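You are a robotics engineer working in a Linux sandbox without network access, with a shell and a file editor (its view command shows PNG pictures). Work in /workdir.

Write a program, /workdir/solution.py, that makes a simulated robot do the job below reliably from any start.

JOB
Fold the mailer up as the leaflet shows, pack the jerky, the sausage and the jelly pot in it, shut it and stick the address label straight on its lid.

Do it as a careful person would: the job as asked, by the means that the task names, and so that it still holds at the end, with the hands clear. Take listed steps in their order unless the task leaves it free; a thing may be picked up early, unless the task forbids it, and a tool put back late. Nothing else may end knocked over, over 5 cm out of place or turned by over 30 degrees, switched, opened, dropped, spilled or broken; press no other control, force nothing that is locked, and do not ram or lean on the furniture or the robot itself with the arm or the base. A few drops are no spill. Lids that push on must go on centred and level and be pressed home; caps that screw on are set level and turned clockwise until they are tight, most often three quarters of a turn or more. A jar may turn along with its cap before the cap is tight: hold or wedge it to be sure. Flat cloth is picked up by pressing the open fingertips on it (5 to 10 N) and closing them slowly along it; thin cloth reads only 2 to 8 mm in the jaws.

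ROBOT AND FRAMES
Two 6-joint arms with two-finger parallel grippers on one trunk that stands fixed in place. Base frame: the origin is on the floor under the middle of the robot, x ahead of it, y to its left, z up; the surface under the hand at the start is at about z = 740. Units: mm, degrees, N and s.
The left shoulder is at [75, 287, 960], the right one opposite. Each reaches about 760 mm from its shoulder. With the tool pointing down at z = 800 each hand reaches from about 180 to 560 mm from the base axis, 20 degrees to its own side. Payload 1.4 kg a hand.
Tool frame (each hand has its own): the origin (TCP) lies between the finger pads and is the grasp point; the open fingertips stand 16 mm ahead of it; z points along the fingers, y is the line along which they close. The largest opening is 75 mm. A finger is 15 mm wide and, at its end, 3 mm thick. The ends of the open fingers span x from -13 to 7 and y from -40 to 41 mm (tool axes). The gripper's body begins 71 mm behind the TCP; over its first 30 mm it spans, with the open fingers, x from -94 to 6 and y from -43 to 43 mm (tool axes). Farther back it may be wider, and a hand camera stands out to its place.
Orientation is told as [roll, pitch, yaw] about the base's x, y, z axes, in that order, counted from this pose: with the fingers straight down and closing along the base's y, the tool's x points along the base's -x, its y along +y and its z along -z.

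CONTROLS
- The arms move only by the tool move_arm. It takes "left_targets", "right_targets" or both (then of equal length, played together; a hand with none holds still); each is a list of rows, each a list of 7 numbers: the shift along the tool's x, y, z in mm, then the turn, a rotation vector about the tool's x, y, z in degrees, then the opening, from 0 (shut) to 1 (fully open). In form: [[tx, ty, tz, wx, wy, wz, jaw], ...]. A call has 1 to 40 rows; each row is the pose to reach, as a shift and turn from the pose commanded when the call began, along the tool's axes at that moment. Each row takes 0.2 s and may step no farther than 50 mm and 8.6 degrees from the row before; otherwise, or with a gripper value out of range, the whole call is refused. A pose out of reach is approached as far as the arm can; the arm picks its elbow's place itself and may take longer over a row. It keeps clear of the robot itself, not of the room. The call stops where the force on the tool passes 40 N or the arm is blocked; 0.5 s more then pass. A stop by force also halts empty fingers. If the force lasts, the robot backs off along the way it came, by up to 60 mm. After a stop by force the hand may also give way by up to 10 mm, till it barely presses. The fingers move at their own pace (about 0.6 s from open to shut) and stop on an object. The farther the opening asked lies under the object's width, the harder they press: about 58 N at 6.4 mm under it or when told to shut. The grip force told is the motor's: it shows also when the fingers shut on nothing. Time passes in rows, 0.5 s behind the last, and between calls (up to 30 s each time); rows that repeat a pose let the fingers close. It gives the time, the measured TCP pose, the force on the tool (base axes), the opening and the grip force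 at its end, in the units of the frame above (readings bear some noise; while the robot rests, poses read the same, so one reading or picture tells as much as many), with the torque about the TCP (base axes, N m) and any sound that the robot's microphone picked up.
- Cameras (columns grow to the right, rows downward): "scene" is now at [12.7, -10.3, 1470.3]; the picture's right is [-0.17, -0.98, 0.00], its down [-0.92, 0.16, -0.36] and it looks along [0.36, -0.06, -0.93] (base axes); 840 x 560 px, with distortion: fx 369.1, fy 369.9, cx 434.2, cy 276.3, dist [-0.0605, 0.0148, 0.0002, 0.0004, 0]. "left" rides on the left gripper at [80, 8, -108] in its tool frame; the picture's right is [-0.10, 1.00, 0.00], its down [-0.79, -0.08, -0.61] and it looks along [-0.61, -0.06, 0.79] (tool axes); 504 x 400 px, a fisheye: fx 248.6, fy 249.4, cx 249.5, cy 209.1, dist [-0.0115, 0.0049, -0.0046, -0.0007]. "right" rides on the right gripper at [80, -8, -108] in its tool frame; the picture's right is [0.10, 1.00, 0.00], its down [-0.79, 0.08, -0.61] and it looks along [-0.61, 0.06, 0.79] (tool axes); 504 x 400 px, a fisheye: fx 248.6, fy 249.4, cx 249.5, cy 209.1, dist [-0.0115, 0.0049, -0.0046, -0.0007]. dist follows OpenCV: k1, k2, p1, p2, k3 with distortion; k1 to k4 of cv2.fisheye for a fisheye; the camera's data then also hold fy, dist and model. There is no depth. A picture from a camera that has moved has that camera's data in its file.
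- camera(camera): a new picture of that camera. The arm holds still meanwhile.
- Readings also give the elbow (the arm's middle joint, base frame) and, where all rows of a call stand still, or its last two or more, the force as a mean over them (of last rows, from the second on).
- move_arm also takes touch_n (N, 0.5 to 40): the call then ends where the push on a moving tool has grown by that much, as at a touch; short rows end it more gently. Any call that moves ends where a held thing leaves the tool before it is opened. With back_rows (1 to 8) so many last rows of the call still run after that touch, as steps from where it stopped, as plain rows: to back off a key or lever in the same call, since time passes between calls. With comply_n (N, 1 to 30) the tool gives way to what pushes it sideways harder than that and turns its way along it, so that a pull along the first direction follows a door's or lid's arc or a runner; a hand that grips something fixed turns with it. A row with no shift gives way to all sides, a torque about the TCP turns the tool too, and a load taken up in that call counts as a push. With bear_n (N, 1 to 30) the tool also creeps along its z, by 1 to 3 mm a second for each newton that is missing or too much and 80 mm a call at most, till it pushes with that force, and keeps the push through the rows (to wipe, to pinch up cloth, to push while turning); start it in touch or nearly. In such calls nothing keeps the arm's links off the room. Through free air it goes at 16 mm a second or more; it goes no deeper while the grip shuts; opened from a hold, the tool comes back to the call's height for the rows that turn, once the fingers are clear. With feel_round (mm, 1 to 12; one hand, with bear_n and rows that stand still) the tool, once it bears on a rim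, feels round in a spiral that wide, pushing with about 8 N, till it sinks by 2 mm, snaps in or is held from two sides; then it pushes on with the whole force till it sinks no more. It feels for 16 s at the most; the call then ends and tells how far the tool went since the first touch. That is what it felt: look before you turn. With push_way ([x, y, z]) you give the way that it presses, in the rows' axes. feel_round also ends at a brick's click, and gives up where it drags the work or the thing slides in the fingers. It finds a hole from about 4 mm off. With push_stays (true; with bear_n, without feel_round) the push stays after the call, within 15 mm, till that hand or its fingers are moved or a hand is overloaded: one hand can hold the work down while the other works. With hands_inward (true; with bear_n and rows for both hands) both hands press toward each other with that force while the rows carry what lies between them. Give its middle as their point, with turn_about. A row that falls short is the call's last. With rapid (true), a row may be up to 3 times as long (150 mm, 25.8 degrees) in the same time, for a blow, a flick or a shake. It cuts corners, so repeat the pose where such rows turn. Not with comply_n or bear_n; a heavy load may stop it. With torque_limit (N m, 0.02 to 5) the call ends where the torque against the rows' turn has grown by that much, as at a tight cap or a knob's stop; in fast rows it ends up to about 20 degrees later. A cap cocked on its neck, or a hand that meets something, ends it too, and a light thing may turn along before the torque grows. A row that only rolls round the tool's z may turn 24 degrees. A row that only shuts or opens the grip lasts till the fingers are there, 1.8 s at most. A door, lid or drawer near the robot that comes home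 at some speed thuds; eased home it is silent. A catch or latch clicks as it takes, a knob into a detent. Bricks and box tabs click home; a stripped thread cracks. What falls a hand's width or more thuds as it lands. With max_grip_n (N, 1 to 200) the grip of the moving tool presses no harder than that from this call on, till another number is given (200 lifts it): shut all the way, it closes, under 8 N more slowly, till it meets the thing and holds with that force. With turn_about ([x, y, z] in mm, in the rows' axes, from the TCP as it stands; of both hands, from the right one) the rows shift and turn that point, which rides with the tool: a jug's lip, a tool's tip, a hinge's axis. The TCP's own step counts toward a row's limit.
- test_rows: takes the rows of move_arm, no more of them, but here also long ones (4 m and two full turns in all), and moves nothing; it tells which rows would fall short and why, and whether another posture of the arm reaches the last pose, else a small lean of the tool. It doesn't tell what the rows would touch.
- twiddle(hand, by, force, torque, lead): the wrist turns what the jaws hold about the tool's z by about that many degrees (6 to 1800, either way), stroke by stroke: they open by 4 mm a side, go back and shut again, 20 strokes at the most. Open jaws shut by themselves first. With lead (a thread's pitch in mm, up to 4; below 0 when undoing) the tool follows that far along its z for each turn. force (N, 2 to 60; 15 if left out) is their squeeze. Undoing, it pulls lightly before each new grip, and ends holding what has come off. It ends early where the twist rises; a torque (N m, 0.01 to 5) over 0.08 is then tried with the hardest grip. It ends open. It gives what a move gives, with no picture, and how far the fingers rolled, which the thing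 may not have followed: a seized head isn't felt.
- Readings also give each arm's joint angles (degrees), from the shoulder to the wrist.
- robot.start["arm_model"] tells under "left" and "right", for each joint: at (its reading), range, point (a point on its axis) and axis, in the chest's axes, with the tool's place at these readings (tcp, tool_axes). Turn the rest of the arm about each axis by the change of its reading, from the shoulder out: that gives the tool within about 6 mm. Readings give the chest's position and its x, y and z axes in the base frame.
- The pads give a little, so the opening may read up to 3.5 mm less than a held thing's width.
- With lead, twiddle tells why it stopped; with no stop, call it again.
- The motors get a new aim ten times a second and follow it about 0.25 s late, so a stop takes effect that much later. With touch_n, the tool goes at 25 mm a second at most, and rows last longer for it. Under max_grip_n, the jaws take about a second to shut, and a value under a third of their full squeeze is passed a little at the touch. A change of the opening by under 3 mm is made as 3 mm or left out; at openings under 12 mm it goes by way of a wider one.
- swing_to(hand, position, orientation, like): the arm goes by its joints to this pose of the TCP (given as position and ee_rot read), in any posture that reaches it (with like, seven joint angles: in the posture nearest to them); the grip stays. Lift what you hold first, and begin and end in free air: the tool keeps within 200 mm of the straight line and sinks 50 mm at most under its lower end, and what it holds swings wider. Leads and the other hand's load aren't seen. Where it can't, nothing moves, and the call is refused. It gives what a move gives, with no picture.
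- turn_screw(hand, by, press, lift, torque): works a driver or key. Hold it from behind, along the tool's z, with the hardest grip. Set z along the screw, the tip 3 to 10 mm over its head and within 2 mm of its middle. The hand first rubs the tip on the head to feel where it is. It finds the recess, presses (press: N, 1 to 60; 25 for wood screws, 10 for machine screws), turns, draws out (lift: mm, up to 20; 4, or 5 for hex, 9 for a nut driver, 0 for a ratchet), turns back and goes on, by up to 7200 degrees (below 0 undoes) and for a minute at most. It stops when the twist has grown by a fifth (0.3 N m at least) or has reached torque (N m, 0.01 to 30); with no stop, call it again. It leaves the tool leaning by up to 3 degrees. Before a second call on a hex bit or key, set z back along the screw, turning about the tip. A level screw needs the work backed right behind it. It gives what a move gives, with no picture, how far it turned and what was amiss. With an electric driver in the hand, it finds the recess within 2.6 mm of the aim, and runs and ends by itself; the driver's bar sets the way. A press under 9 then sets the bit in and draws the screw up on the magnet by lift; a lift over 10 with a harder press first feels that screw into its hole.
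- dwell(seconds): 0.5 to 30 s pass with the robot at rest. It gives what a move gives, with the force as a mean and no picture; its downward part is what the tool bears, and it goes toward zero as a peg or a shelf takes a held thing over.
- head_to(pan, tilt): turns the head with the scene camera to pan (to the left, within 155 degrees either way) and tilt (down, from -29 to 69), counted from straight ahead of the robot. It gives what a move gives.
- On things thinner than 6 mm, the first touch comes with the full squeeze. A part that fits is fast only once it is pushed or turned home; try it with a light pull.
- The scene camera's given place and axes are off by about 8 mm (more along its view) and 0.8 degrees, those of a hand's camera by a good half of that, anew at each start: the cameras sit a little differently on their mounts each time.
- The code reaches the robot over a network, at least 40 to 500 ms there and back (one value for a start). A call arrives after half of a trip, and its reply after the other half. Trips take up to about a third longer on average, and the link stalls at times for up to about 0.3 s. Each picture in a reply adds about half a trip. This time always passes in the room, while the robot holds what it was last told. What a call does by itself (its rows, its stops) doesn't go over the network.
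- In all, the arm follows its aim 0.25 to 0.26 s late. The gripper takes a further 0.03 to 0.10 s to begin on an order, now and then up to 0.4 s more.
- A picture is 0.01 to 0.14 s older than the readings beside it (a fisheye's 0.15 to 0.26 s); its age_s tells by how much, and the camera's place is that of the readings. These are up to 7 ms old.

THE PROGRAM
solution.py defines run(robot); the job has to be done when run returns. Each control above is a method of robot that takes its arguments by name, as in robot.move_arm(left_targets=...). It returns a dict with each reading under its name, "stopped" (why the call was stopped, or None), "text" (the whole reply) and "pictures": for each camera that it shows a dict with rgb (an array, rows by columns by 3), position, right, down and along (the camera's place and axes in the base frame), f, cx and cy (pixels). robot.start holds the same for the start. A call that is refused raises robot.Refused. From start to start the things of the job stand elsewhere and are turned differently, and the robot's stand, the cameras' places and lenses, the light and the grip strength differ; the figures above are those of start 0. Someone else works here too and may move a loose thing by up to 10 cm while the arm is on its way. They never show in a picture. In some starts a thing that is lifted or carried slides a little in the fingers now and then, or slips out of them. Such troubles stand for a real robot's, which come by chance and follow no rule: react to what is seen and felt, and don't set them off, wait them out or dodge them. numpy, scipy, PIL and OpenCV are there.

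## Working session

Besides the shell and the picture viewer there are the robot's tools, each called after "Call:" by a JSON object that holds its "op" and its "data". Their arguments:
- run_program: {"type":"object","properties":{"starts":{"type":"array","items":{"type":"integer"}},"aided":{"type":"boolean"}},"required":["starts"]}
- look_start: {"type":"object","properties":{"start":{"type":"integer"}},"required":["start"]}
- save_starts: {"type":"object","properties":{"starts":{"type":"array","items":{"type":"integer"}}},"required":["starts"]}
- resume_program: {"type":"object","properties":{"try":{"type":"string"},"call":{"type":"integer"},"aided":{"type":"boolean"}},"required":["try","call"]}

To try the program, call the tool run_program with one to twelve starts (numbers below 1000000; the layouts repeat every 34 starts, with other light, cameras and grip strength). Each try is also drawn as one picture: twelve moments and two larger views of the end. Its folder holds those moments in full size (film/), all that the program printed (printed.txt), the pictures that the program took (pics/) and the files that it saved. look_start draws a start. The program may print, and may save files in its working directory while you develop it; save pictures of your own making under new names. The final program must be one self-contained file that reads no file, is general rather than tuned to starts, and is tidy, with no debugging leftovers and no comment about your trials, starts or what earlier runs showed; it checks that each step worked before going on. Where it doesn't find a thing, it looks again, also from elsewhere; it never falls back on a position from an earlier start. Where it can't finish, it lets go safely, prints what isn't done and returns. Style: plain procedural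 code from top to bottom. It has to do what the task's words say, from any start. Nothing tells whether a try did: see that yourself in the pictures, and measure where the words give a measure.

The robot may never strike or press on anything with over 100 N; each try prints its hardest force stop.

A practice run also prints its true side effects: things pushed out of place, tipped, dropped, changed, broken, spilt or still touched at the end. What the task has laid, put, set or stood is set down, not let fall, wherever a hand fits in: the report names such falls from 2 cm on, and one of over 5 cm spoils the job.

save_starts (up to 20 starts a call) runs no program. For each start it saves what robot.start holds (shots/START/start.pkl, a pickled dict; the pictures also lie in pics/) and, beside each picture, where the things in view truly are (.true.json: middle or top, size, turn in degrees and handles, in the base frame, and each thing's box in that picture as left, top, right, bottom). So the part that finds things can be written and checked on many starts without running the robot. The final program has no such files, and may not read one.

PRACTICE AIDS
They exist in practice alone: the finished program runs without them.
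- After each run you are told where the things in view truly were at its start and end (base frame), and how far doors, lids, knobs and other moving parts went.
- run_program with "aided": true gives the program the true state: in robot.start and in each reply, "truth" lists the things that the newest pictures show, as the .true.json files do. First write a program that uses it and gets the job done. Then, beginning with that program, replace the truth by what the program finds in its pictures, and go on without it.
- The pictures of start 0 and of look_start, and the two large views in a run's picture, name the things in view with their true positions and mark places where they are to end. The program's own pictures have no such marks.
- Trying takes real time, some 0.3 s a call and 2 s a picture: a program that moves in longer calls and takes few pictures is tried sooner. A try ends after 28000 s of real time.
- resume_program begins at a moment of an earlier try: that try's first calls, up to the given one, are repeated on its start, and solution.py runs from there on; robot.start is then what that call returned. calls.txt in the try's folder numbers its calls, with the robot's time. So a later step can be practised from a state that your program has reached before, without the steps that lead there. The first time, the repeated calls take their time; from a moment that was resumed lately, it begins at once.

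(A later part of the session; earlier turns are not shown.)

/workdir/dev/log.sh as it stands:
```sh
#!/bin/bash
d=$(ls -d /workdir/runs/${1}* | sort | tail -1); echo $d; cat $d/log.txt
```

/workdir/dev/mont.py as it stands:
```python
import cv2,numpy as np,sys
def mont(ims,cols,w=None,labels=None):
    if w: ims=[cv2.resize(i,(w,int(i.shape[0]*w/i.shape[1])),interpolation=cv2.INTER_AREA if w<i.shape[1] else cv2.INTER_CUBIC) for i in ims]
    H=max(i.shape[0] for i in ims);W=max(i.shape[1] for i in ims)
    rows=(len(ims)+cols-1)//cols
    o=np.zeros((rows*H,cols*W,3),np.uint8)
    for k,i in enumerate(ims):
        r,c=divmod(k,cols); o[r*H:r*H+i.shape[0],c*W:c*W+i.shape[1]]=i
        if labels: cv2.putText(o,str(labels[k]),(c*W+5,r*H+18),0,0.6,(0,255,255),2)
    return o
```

Call:
{"op": "resume_program", "data": {"try": "082_start4", "call": 580, "aided": true}}

```text
start 4: the program ran to its end; ended at 1150 s after 47 calls; force stops 1, the hardest at 40 N; side effects: parcel box lid is still touched; picture: runs/083_start4/film.png
truly, at the start (base frame, mm): mailer middle [367.0, 103.0, 741.0], turned -165.0 degrees; jerky middle [301.0, 339.0, 750.0], turned 35.0 degrees; mailer inside top [368.0, 99.0, 743.0], turned -165.0 degrees; sausage middle [457.0, 437.0, 758.0], turned 39.0 degrees; jelly pot middle [333.0, 439.0, 759.0], turned 72.0 degrees; address label middle [386.0, -324.0, 815.0], turned -109.0 degrees; label feeder middle [425.0, -337.0, 777.0], turned -109.0 degrees; mailer front wall middle [343.0, 195.0, 741.0], turned to 0.0 degrees (shut 90.0, open 0.0); mailer left front ear middle [465.0, 226.0, 741.0], turned to -0.0 degrees (shut 90.0, open 0.0); mailer right front ear middle [223.0, 163.0, 741.0], turned to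 -0.0 degrees (shut 90.0, open 0.0); mailer tuck flap middle [438.0, -169.0, 741.0], turned to -0.0 degrees (shut 90.0, open 0.0); mailer right lid wing middle [304.0, -111.0, 741.0], turned to 0.0 degrees (shut 90.0, open 0.0); mailer left outer wall middle [499.0, 137.0, 741.0], turned to 0.0 degrees (shut 90.0, open 0.0); mailer right outer wall middle [236.0, 69.0, 741.0], turned to -0.0 degrees (shut 90.0, open 0.0); mailer left wall top middle [535.0, 146.0, 741.0], turned to 0.0 degrees (shut 90.0, open 0.0); mailer right wall top middle [200.0, 59.0, 741.0], turned to -0.0 degrees (shut 90.0, open 0.0)
truly, at the end (base frame, mm): mailer middle [463.0, -24.0, 741.0], turned -90.0 degrees; address label middle [410.0, -332.0, 815.0], turned -108.0 degrees; mailer lid middle [464.0, -24.0, 821.0], turned to 79.4 degrees (shut 90.0, open 0.0); mailer tuck flap middle [388.0, -24.0, 805.0], turned to 65.6 degrees (shut 90.0, open 0.0); mailer front wall middle [401.0, -24.0, 776.0], turned to 90.7 degrees (shut 90.0, open 0.0); mailer right lid wing middle [459.0, -114.0, 795.0], turned to 88.9 degrees (shut 90.0, open 0.0); mailer right wall top middle [463.0, -122.0, 811.0], turned to 90.0 degrees (shut 90.0, open 0.0); mailer right front ear middle [429.0, -122.0, 774.0], turned to 89.6 degrees (shut 90.0, open 0.0); mailer right outer wall middle [463.0, -125.0, 776.0], turned to 89.6 degrees (shut 90.0, open 0.0); mailer back wall middle [523.0, -24.0, 776.0], turned to 91.0 degrees (shut 90.0, open 0.0); mailer left lid wing middle [459.0, 66.0, 795.0], turned to 88.9 degrees (shut 90.0, open 0.0); mailer left wall top middle [462.0, 74.0, 811.0], turned to 89.6 degrees (shut 90.0, open 0.0); mailer left outer wall middle [462.0, 77.0, 776.0], turned to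 89.6 degrees (shut 90.0, open 0.0); label feeder middle [425.0, -337.0, 777.0], turned -109.0 degrees; leaflet middle [788.0, 160.0, 873.0], turned -85.0 degrees
truly, parts that move: mailer front wall turns from 90 (shut) to 0 (open) degrees: 0 at the start, 0 to 91.1 on the way, 90.7 at the end; mailer left front ear turns from 90 (shut) to 0 (open) degrees: -0 at the start, -6.1 to 150.7 on the way, 89.5 at the end; mailer right front ear turns from 90 (shut) to 0 (open) degrees: -0 at the start, -0 to 89.6 on the way, 89.6 at the end; mailer tuck flap turns from 90 (shut) to 0 (open) degrees: -0 at the start, -1.1 to 113.2 on the way, 65.6 at the end; mailer right lid wing turns from 90 (shut) to 0 (open) degrees: 0 at the start, 0 to 117.5 on the way, 88.9 at the end; mailer left outer wall turns from 90 (shut) to 0 (open) degrees: 0 at the start, 0 to 90.3 on the way, 89.6 at the end; mailer right outer wall turns from 90 (shut) to 0 (open) degrees: -0 at the start, -0 to 89.6 on the way, 89.6 at the end; mailer left wall top turns from 90 (shut) to 0 (open) degrees: 0 at the start, 0 to 99.5 on the way, 89.6 at the end
checkpoint 2.1 15 580
15@580 16@606 FAILURE the left hand could not get there: out of reach real 144s
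```

```bash
cd /workdir; dev/log.sh 083 | cut -c1-220
```

```text
/workdir/runs/083_start4
== 15 shutting the lid call 580 t1026 real 0
  583 enter_wings:1695 lid=-17 lw=97 rw=105 l[-81 73 145]g50 r[ 79 69 146]g50
  584 enter_wings:1697 M406,-23,0 y-90 t0 lid=45 lw=101 rw=104 l[-80  0 103]g42 r[ 82 -1 102]g42
  585 enter_wings:1700 M403,-23,0 y-90 t0 lid=75 lw=89 rw=89 l[-94 -9 79]g18 r[95 -8 80]g18
  587 enter_wings:1702 lid=52 l[-159  9 139]g60 r[158  7 139]g60
  588 look_at_lid:1611 B=91 l[-403 -77 207]g60
  592 LOOK look_at_lid:1612 d0.000 1.2s err 0.5,-3.2,-0.2 B=88/91 lid=56/52 lw=72/88 rw=99/88
  594 tuck_flap:1721 lid=67 tf=77 l[ -6 -32 99]g65
  595 tuck_flap:1723 M408,-22,0 y-91 t0 l[-11 -31 110]g42
  596 tuck_flap:1724 lid=75 l[-13 -40 91]g42
  597 tuck_flap:1725 lid=81 l[-12 -44 76]g45
  598 tuck_flap:1726 lid=78 tf=66 l[-10 -52 84]g72
  599 tuck_flap:1727 F=91 lid=87 tf=51 l[-11 -54 69]g72
  600 tuck_flap:1728 tf=47 
  601 tuck_flap:1729 lid=62 tf=53 l[ -7 -54 193]g72
  606 LOOK look_at_lid:1612 d0.002 1.1s err 1.1,-2.6,-0.5 F=88/91 lid=95/62 tf=82/53 lw=57/89 rw=69/89
== 16 sticking the label on call 606 t1102 real 93
  607 push_mailer_:1762 lid=67 l[ 1 -90 110]g0
  608 push_mailer_:1763 M463,-24,0 y-90 t0 lid=70 tf=92 l[ 3 -14 28]g0
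  609 push_mailer_:1764 lid=62 tf=66 l[ -3 -79 105]g0
  612 LOOK push_mailer_:1767 d0.003 0.1s err 0.9,-2.7,-0.1 lid=96/62 tf=83/66 lw=57/89 rw=68/89
  613 find label scene 0.76 err [ 1. -4.] 0
  615 find label right 0.86 err [ 2. -3.] 1
  617 take_label:1818 addre388,-324,82 y-109 t0 r[297 -89 95]g46
  618 take_label:1819 addre410,-332,75 y-108 t0 r[ 291 -101  82]g0
  622 LOOK stick_label:1836 d0.000 2.1s err 1.7,-1.5,179.9 lid=98/62 tf=83/66 lw=57/89 rw=70/89
  623 seen B=90
  625 stick_label:1839 lid=79 r[-23 20 88]g0
  626 stick_label:1841 B=91 l[265 69 221]g0 left hand out of reach, approached as far as the arm can:row 19 (row 19: joint 4 at its end (1 is at the shoulder); short by 13.0 mm and 5.0 degrees)
FAILURE the left hand could not get there: out of reach
```

```bash
cd /workdir/dev; cat lk.py; python lk.py 083 606,592 t 1
```

```text
#!/usr/bin/env python3
"""lk.py run call [t|e|n] [zoom] : montage of a dumped look with model overlay (truth angles / estimate / none)"""
import sys,glob,pickle; sys.path.insert(0,'/workdir/dev')
from harness import *
from mont import mont
class Rb:
    Refused=KeyError
    def camera(s,camera): return {'pictures':{camera:s.p},'heard':None}
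def load(f):
    d=pickle.load(open(f,'rb')); S.table=d['table']; V=[]
    for v in d['views']:
        v=SimpleNamespace(**v); main.add_colours(v); V.append(v)
    d['true']={**d['after'],**{n:d['truth']['mailer '+SH[n][0]]['now'] for n in SH if 'mailer '+SH[n][0] in d['truth']}}
    return d,V
def show(v,box,r=230):
    S.box=box; im=overlay(v) if box.get('draw',1) else overlay(v,False); c=project(v,box_point(0,0,30))*2
    r=r if v.camera=='scene' else int(r*1.6)
    x,y=np.clip(c,r,np.array(im.shape[1::-1])-r).astype(int); im=im[max(0,y-r):y+r,max(0,x-r):x+r]
    return im if v.camera=='scene' else im[::-1,::-1]
if __name__=='__main__':
    ims=[]; mode=sys.argv[3] if len(sys.argv)>3 else 't'
    for c in sys.argv[2].split(','):
        d,V=load(glob.glob(f'/workdir/runs/{sys.argv[1]}*/look{int(c):04d}.pkl')[0])
        ims+=[show(v,{**(d['true'] if mode=='t' else d['after']),'draw':mode!='n'},int(sys.argv[4]) if len(sys.argv)>4 else 230) for v in V]
    cv2.imwrite('/workdir/dev/a.png',mont([np.ascontiguousarray(i) for i in ims],3,560,['']*len(ims)))
```

View /workdir/dev/a.png

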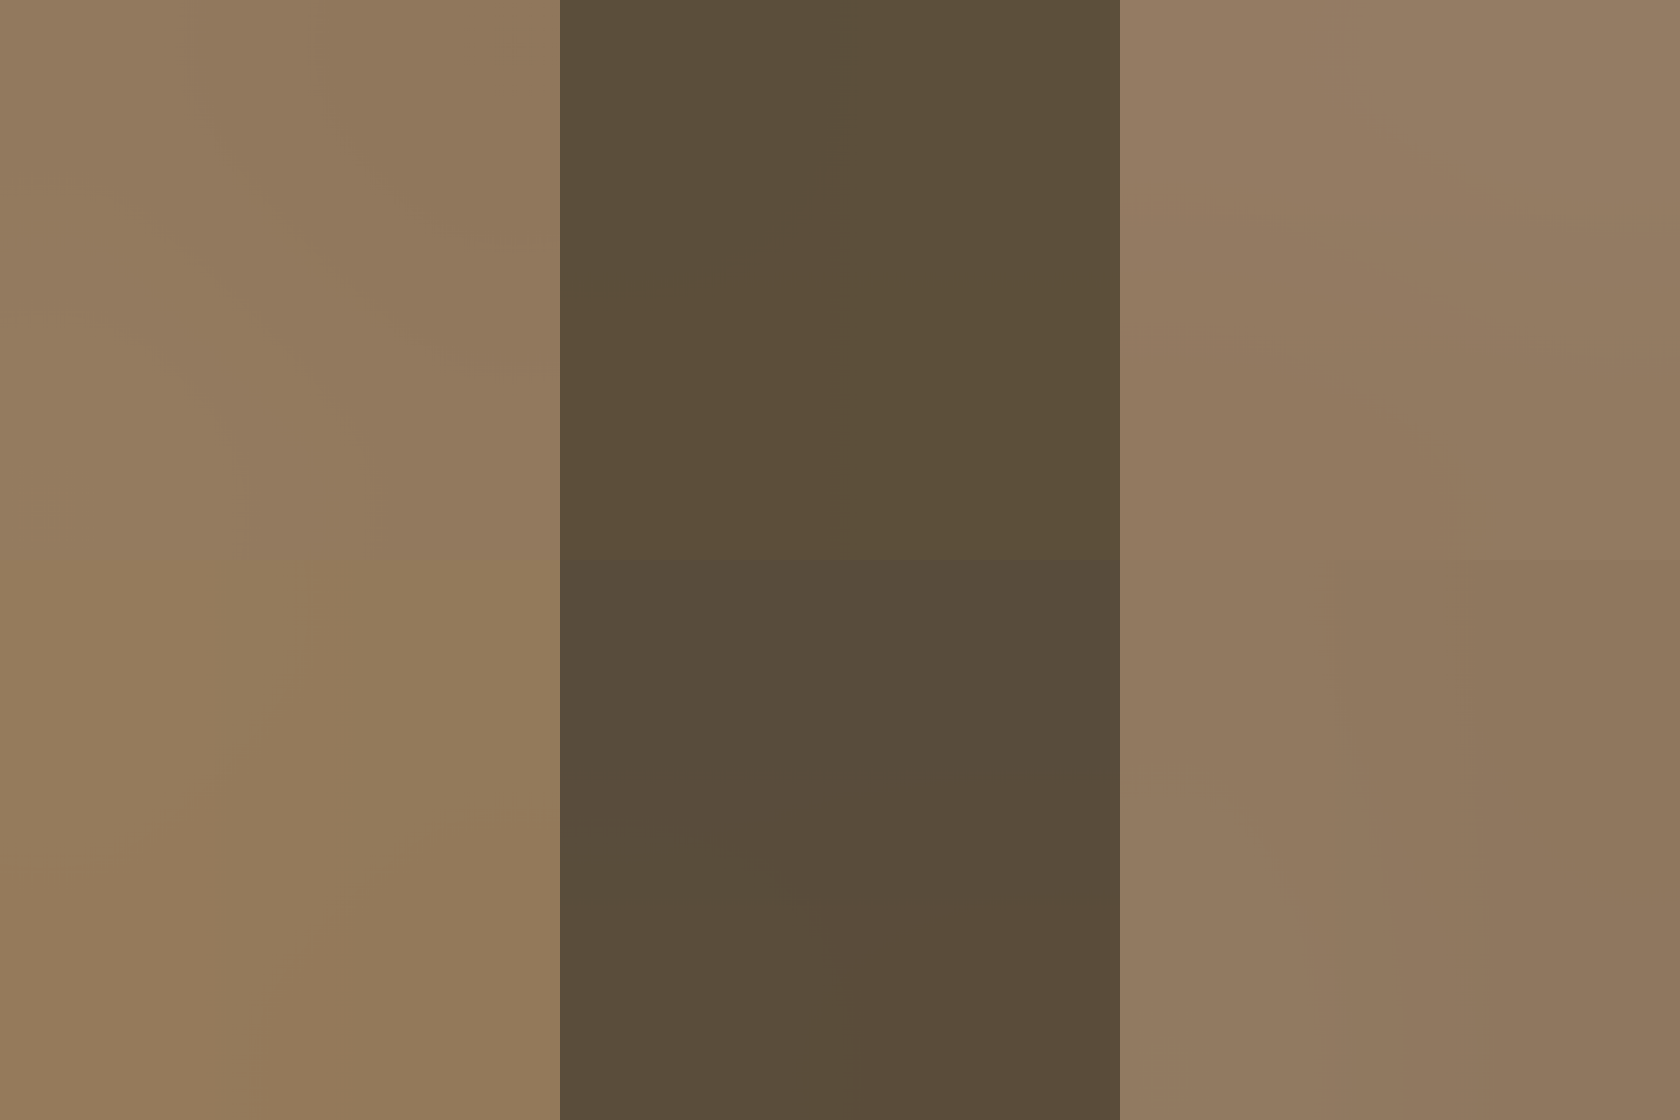

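```bash
cd /workdir; wc -l src/*.py; cat src/1_core.py
```

```text
  330 src/1_core.py
  516 src/2_vision.py
  295 src/3_room.py
  385 src/4_fold.py
   61 src/5_pack.py
  156 src/6_close.py
  112 src/7_label.py
   28 src/9_run.py
 1883 total
"""Fold a mailer from its flat blank, pack three foods in it, shut it and label it.

The arms and cameras are first calibrated on the flat blank. From then on a jointed model of the
card is fitted to the pictures before and after each step. Units: mm, degrees, N.
A pose is (TCP position, tool axes as columns, jaw gap), where None keeps what is commanded.
Mailer axes: origin on the table under the middle of the floor, x to its right, y to its lid.
"""
from types import SimpleNamespace

import cv2
import numpy as np
from scipy.ndimage import map_coordinates
from scipy.spatial.transform import Rotation

S = SimpleNamespace()  # all that is known about the robot and the things
X, Y, Z = np.eye(3)
TABLE_Z = 740.0
SIDE = {'left': 1, 'right': -1}
OTHER = {'left': 'right', 'right': 'left'}


class Failure(Exception):
    """A step cannot be done."""


# ---------------------------------------------------------------- geometry

def vec(*values):
    return np.array(values, float)


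def unit(v):
    return v / np.linalg.norm(v, axis=-1, keepdims=True)


def cos_sin(angle):
    return np.cos(np.radians(angle)), np.sin(np.radians(angle))


def wrap(angle):
    return (angle + 180) % 360 - 180


def rot(axis, angle):
    x, y, z = axis
    c, s = cos_sin(angle)
    k = np.array([[0, -z, y], [z, 0, -x], [-y, x, 0]])
    return np.eye(3) + s * k + (1 - c) * k @ k


def from_turn(turn):
    return Rotation.from_rotvec(turn, degrees=True).as_matrix()


def to_turn(R):
    return Rotation.from_matrix(R).as_rotvec(degrees=True)


def frame(z, x):
    """Tool axes with the fingers along z and the camera's side toward x."""
    z = unit(z)
    x = unit(x - z * (x @ z))
    return np.column_stack([x, np.cross(z, x), z])


def tilted(way, tilt, camera_side):
    """Tool axes that point down, with the fingertips leading toward `way` by `tilt`."""
    c, s = cos_sin(tilt)
    return frame(way * s - Z * c, camera_side * (1, 1, 0))


def tip(point, R, gap=None, x=0, y=0):
    """The pose that puts the spot (x, y) of the fingertips' plane at `point`."""
    return point - R @ vec(x, y, TIP[2]), R, gap


def against(point, normal, R):
    """The pose whose shut fingertips touch a panel's middle plane at `point`, pushing along `normal`."""
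    return tip(point - normal * (1.5 + np.abs(normal @ R) @ (6.5, 3, 0)), R, 0)


# ---------------------------------------------------------------- arms

DOWN = np.diag([-1.0, 1, -1])
TIP = vec(0, 0, 16)
OPEN = 75
LIMITS = vec([-148, 173], [-88, 118], [14, 175], [-88, 88], [2, 178], [-118, 118])
STIFFNESS = vec(80, 80, 80, 10, 10, 10)  # N m / rad
LEVERS = vec(.5, .5, .45, .25, .18, .06)  # about the longest lever of the fingertips at each joint, m
SAG = vec(0, 1.8, 0, 3.5, 4.5, 4.5)  # unread bend of each joint per metre of the hand's lever
HAND_BALLS = vec([90, 0, -118, 26], [-44, 0, -115, 32], [-44, 0, -170, 34], [-80, 0, -80, 18],
                 [-25, 45, -82, 16], [-25, -45, -82, 16])  # x, y, z and radius in the tool's frame
# An arm's errors: six joint offsets, a shift of the whole arm, shift and turn of its camera.
ARM_SPREAD = vec(1, 1, 1, 3, 3, 3, 15, 6, 5, 5, 5, 5, .5, .5, .5)


def shoulder(hand):
    return vec(60, 300 * SIDE[hand], 960)


def forward(hand, q):
    """TCP position, tool axes and Jacobian (per radian, in metres) at these joint angles."""
    s = SIDE[hand]
    links = ((-s * Z, q[0], (20, 0, 0)), (Y, q[1], (0, 0, 264)), (Y, q[2] - 90, (245, 0, 60)),
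             (Y, q[3] - 90, (0, 0, -74)), (s * X, q[4] - 90, (0, 0, 0)), (s * Z, q[5], (-44, 0, -166.3)))
    p, R, points, axes = shoulder(hand), np.eye(3), [], []
    for axis, angle, link in links:
        points.append(p)
        axes.append(R @ axis)
        R = R @ rot(axis, angle)
        p = p + R @ link
    return p, R @ DOWN, np.hstack([np.cross(axes, p - points) / 1000, axes]).T


def inverse(hand, p, R):
    """Joint angles for a pose. Beyond reach the elbow comes out stretched, outside its limits."""
    s = SIDE[hand]
    d = p - R @ vec(44, 0, 166.3) - shoulder(hand)
    bearing = np.degrees(np.arctan2(d[1], d[0]))
    m = rot(Z, -bearing) @ R @ DOWN
    pitch, roll = np.degrees(np.arctan2([m[0, 2], m[1, 0]], [m[2, 2], m[1, 1]]))
    swing = np.degrees(np.arcsin(np.clip(-m[1, 2], -1, 1)))
    wrist = vec(np.hypot(d[0], d[1]) - 20, 0, d[2]) + rot(Y, pitch) @ vec(0, 0, 74)
    upper, fore = 264, np.hypot(245, 60)
    bend = np.arccos(np.clip((wrist @ wrist - upper ** 2 - fore ** 2) / (2 * upper * fore), -1, 1))
    lift = np.degrees(np.arctan2(wrist[0], wrist[2]) - np.arctan2(fore * np.sin(bend), upper + fore * np.cos(bend)))
    elbow = np.degrees(bend + np.arctan2(60, 245))
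    return vec(-s * bearing, lift, elbow, wrap(pitch - lift - elbow + 180), 90 + s * swing, s * roll)


def torques(R, jacobian, force, at):
    return jacobian.T @ np.r_[force, np.cross(R @ at / 1000, force)]


def joint_error(hand, q, errors):
    _, R, jacobian = forward(hand, q)
    return errors[:6] + SAG * torques(R, jacobian, -Z, vec(-20, 0, -90))


def true_pose(hand, q, errors):
    """Where the tool truly is when its motors read q."""
    p, R, _ = forward(hand, q + joint_error(hand, q, errors))
    return p + errors[6:9], R


def true_joints(hand, pose):
    return inverse(hand, pose[0] - S.errors[hand][6:9], pose[1])


def motor_joints(hand, pose):
    q = true_joints(hand, pose)
    return q - joint_error(hand, q, S.errors[hand])


def margin(hand, pose):
    """How far the nearest joint stays from its limit; below zero the pose is out of reach."""
    q = true_joints(hand, pose)
    q = np.array([q, q - S.errors[hand][:6]])
    return min((q - LIMITS[:, 0]).min(), (LIMITS[:, 1] - q).min())


def ease(hand, pose):
    """The lesser of the joints' margin and the hand's room from the shelf that carries the arms."""
    x, y, z = (pose[0] + HAND_BALLS[:, :3] @ pose[1].T).T
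    outside = np.linalg.norm(np.clip([x - 160, np.abs(y) - 410, np.abs(z - 867) - 27], 0, None), axis=0)
    return min(margin(hand, pose), (outside - HAND_BALLS[:, 3]).min() - 15)


def read_pose(hand):
    turn = Rotation.from_euler('xyz', S.reply[hand + '_ee_rot'], degrees=True)
    return vec(*S.reply[hand + '_position']), turn.as_matrix() @ DOWN


def read_joints(hand):
    return inverse(hand, *read_pose(hand))


def jaw_gap(hand):
    return S.reply[hand + '_finger_gap']


def where(hand, at=TIP):
    """The true place of a point of the tool."""
    p, R = true_pose(hand, read_joints(hand), S.errors[hand])
    return p + R @ at


def commanded(hand):
    p, R, gap = S.command[hand]
    return *true_pose(hand, inverse(hand, p, R), S.errors[hand]), gap


def lean(hand, pose, force, at=TIP):
    """The pose to command so that the soft arm stands at `pose` and pushes with `force`."""
    q = true_joints(hand, pose)
    _, R, jacobian = forward(hand, q)
    p, R, _ = forward(hand, q + np.degrees(torques(R, jacobian, force, at) / STIFFNESS))
    return p + S.errors[hand][6:9], R, pose[2]


def felt(hand, at=TIP):
    """The force that the tool exerts, from how far the joints trail their command."""
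    q = read_joints(hand)
    _, R, jacobian = forward(hand, q)
    weight = 1 / vec(.7, 1, 1, .1, .1, .1)
    per_newton = np.column_stack([torques(R, jacobian, axis, at) for axis in (X, Y, Z)])
    load = STIFFNESS * np.radians(inverse(hand, *S.command[hand][:2]) - q)
    return np.linalg.lstsq(per_newton * weight[:, None], load * weight, rcond=None)[0]


def call(control, **arguments):
    try:
        reply = getattr(S.robot, control)(**arguments)
    except S.robot.Refused as refusal:
        raise Failure(f'{control} was refused: {refusal}') from refusal
    if 'left_position' in reply:
        S.reply = {key: value for key, value in reply.items() if key != 'pictures'}
    S.clicks += str(reply.get('heard')).count('click')
    return reply


def dwell(seconds):
    call('dwell', seconds=seconds)


def cut_into_rows(paths, step, turn):
    """Rows for the hands' paths, played together, each with the number of its way point."""
    now, rows = {hand: commanded(hand) for hand in paths}, []
    for number, goals in enumerate(zip(*paths.values())):
        goal = {hand: [old if new is None else new for old, new in zip(now[hand], pose)]
                for hand, pose in zip(paths, goals)}
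        shift = {hand: goal[hand][0] - now[hand][0] for hand in paths}
        twist = {hand: to_turn(now[hand][1].T @ goal[hand][1]) for hand in paths}
        count = int(max(max(np.linalg.norm(shift[hand]) / step, np.linalg.norm(twist[hand]) / turn)
                        for hand in paths)) + 1
        for share in np.arange(1, count + 1) / count:
            row = {}
            for hand, (p, R, gap) in now.items():
                pose = p + shift[hand] * share, R @ from_turn(twist[hand] * share)
                row[hand] = (*forward(hand, motor_joints(hand, pose))[:2], gap + (goal[hand][2] - gap) * share)
            rows.append((number, row))
        now = goal
    return rows


def send(rows, options):
    """One move_arm call; tells why it ended early, or None."""
    targets = {}
    for hand in rows[0]:
        p0, R0, _ = S.command[hand]
        targets[hand + '_targets'] = [[*(R0.T @ (p - p0)).tolist(), *to_turn(R0.T @ R).tolist(),
                                       float(np.clip(gap / OPEN, 0, 1))] for p, R, gap in (row[hand] for row in rows)]
    reply = call('move_arm', **targets, **options)
    S.command.update(rows[-1])
    short = any('out of reach' in key for key in reply)
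    for hand in SIDE if reply['stopped'] else rows[0] if short else ():
        S.command[hand] = (*read_pose(hand), S.command[hand][2])
        S.adrift.add(hand)
    return reply['stopped'] or ('out of reach' if short else None)


def move_hands(paths, step=30, turn=8, **options):
    """Take one or both hands through their way points; tells why they stopped early, or None."""
    resting = {hand: [commanded(hand)] for hand in SIDE if hand not in paths}
    for _ in range(3):
        rows, stop = cut_into_rows(paths, step, turn), None
        while rows and not stop:
            batch, rows = rows[:40], rows[40:]
            stop = send([row for _, row in batch], options)
        if stop and resting:  # a stop also takes the push off a hand that holds the card down
            send([row for _, row in cut_into_rows(resting, 10, turn)], {})
        if not stop or 'left the tool' not in stop:
            break
        # Card that slides between the jaws is reported as a lost load: go on from that row.
        reached = min(batch, key=lambda item: sum(
            np.linalg.norm(p - S.command[hand][0]) + abs(gap - jaw_gap(hand)) for hand, (p, _, gap) in item[1].items()))
        paths = {hand: path[reached[0]:] for hand, path in paths.items()}
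    return stop


def move(hand, *poses, **options):
    return move_hands({hand: list(poses)}, **options)


def jaws(hand, gap, **options):
    move(hand, (None, None, gap), **options)


def follow(hand, poses, limit):
    """Push something along: overshoot each pose by as much as the joints give way just then, up to `limit` N."""
    for pose in poses:
        give = inverse(hand, *S.command[hand][:2]) - read_joints(hand)
        most = 1 + np.degrees(limit * LEVERS / STIFFNESS)
        p, R, _ = forward(hand, true_joints(hand, pose) + give / max(1, np.abs(give / most).max()))
        move(hand, (p + S.errors[hand][6:9], R, pose[2]), step=15)


def lift_off(*hands, height=100):
    """Take the push off these hands where they stand, and raise them."""
    poses = {hand: true_pose(hand, read_joints(hand), S.errors[hand]) for hand in hands}
    move_hands({hand: [(p + 3 * Z, R, None), (p + height * Z, R, None)] for hand, (p, R) in poses.items()}, step=20)


def travel(hand, goal, height=0):
    """A long move, by the joints, with the fingertips no lower than at either end or than `height`."""
    start = commanded(hand)
    height = max(TABLE_Z + height, min((p + R @ TIP)[2] for p, R, _ in (start, goal)))
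    q0, q1 = true_joints(hand, start), true_joints(hand, goal)
    path = []
    for q in np.linspace(q0, q1, int(np.abs(q1 - q0).max() / 6) + 2):
        p, R, _ = forward(hand, q)
        p = p + S.errors[hand][6:9]
        path.append((p + Z * max(0, height - (p + R @ TIP)[2]), R, None))
    stop = move(hand, *path, goal, step=45)
    if stop and np.linalg.norm(where(hand) - goal[0] - goal[1] @ TIP) > 25:
        raise Failure(f'the {hand} hand could not get there: {stop}')


def park(*hands):
    """Put the hands aside, where their cameras see the middle of the table."""
    for hand in hands:
        travel(hand, tip(vec(330, 380 * SIDE[hand], 950), frame(-Z, vec(-.2, SIDE[hand], 0))))
        if hand in S.adrift:  # after a stop the command is known only roughly: name it outright
            p, R, _ = S.command[hand]
            call('swing_to', hand=hand, position=p.tolist(),
                 orientation=Rotation.from_matrix(R @ DOWN).as_euler('xyz', degrees=True).tolist(),
                 like=np.insert(inverse(hand, p, R), 2, 0).tolist())
            S.adrift.discard(hand)
```

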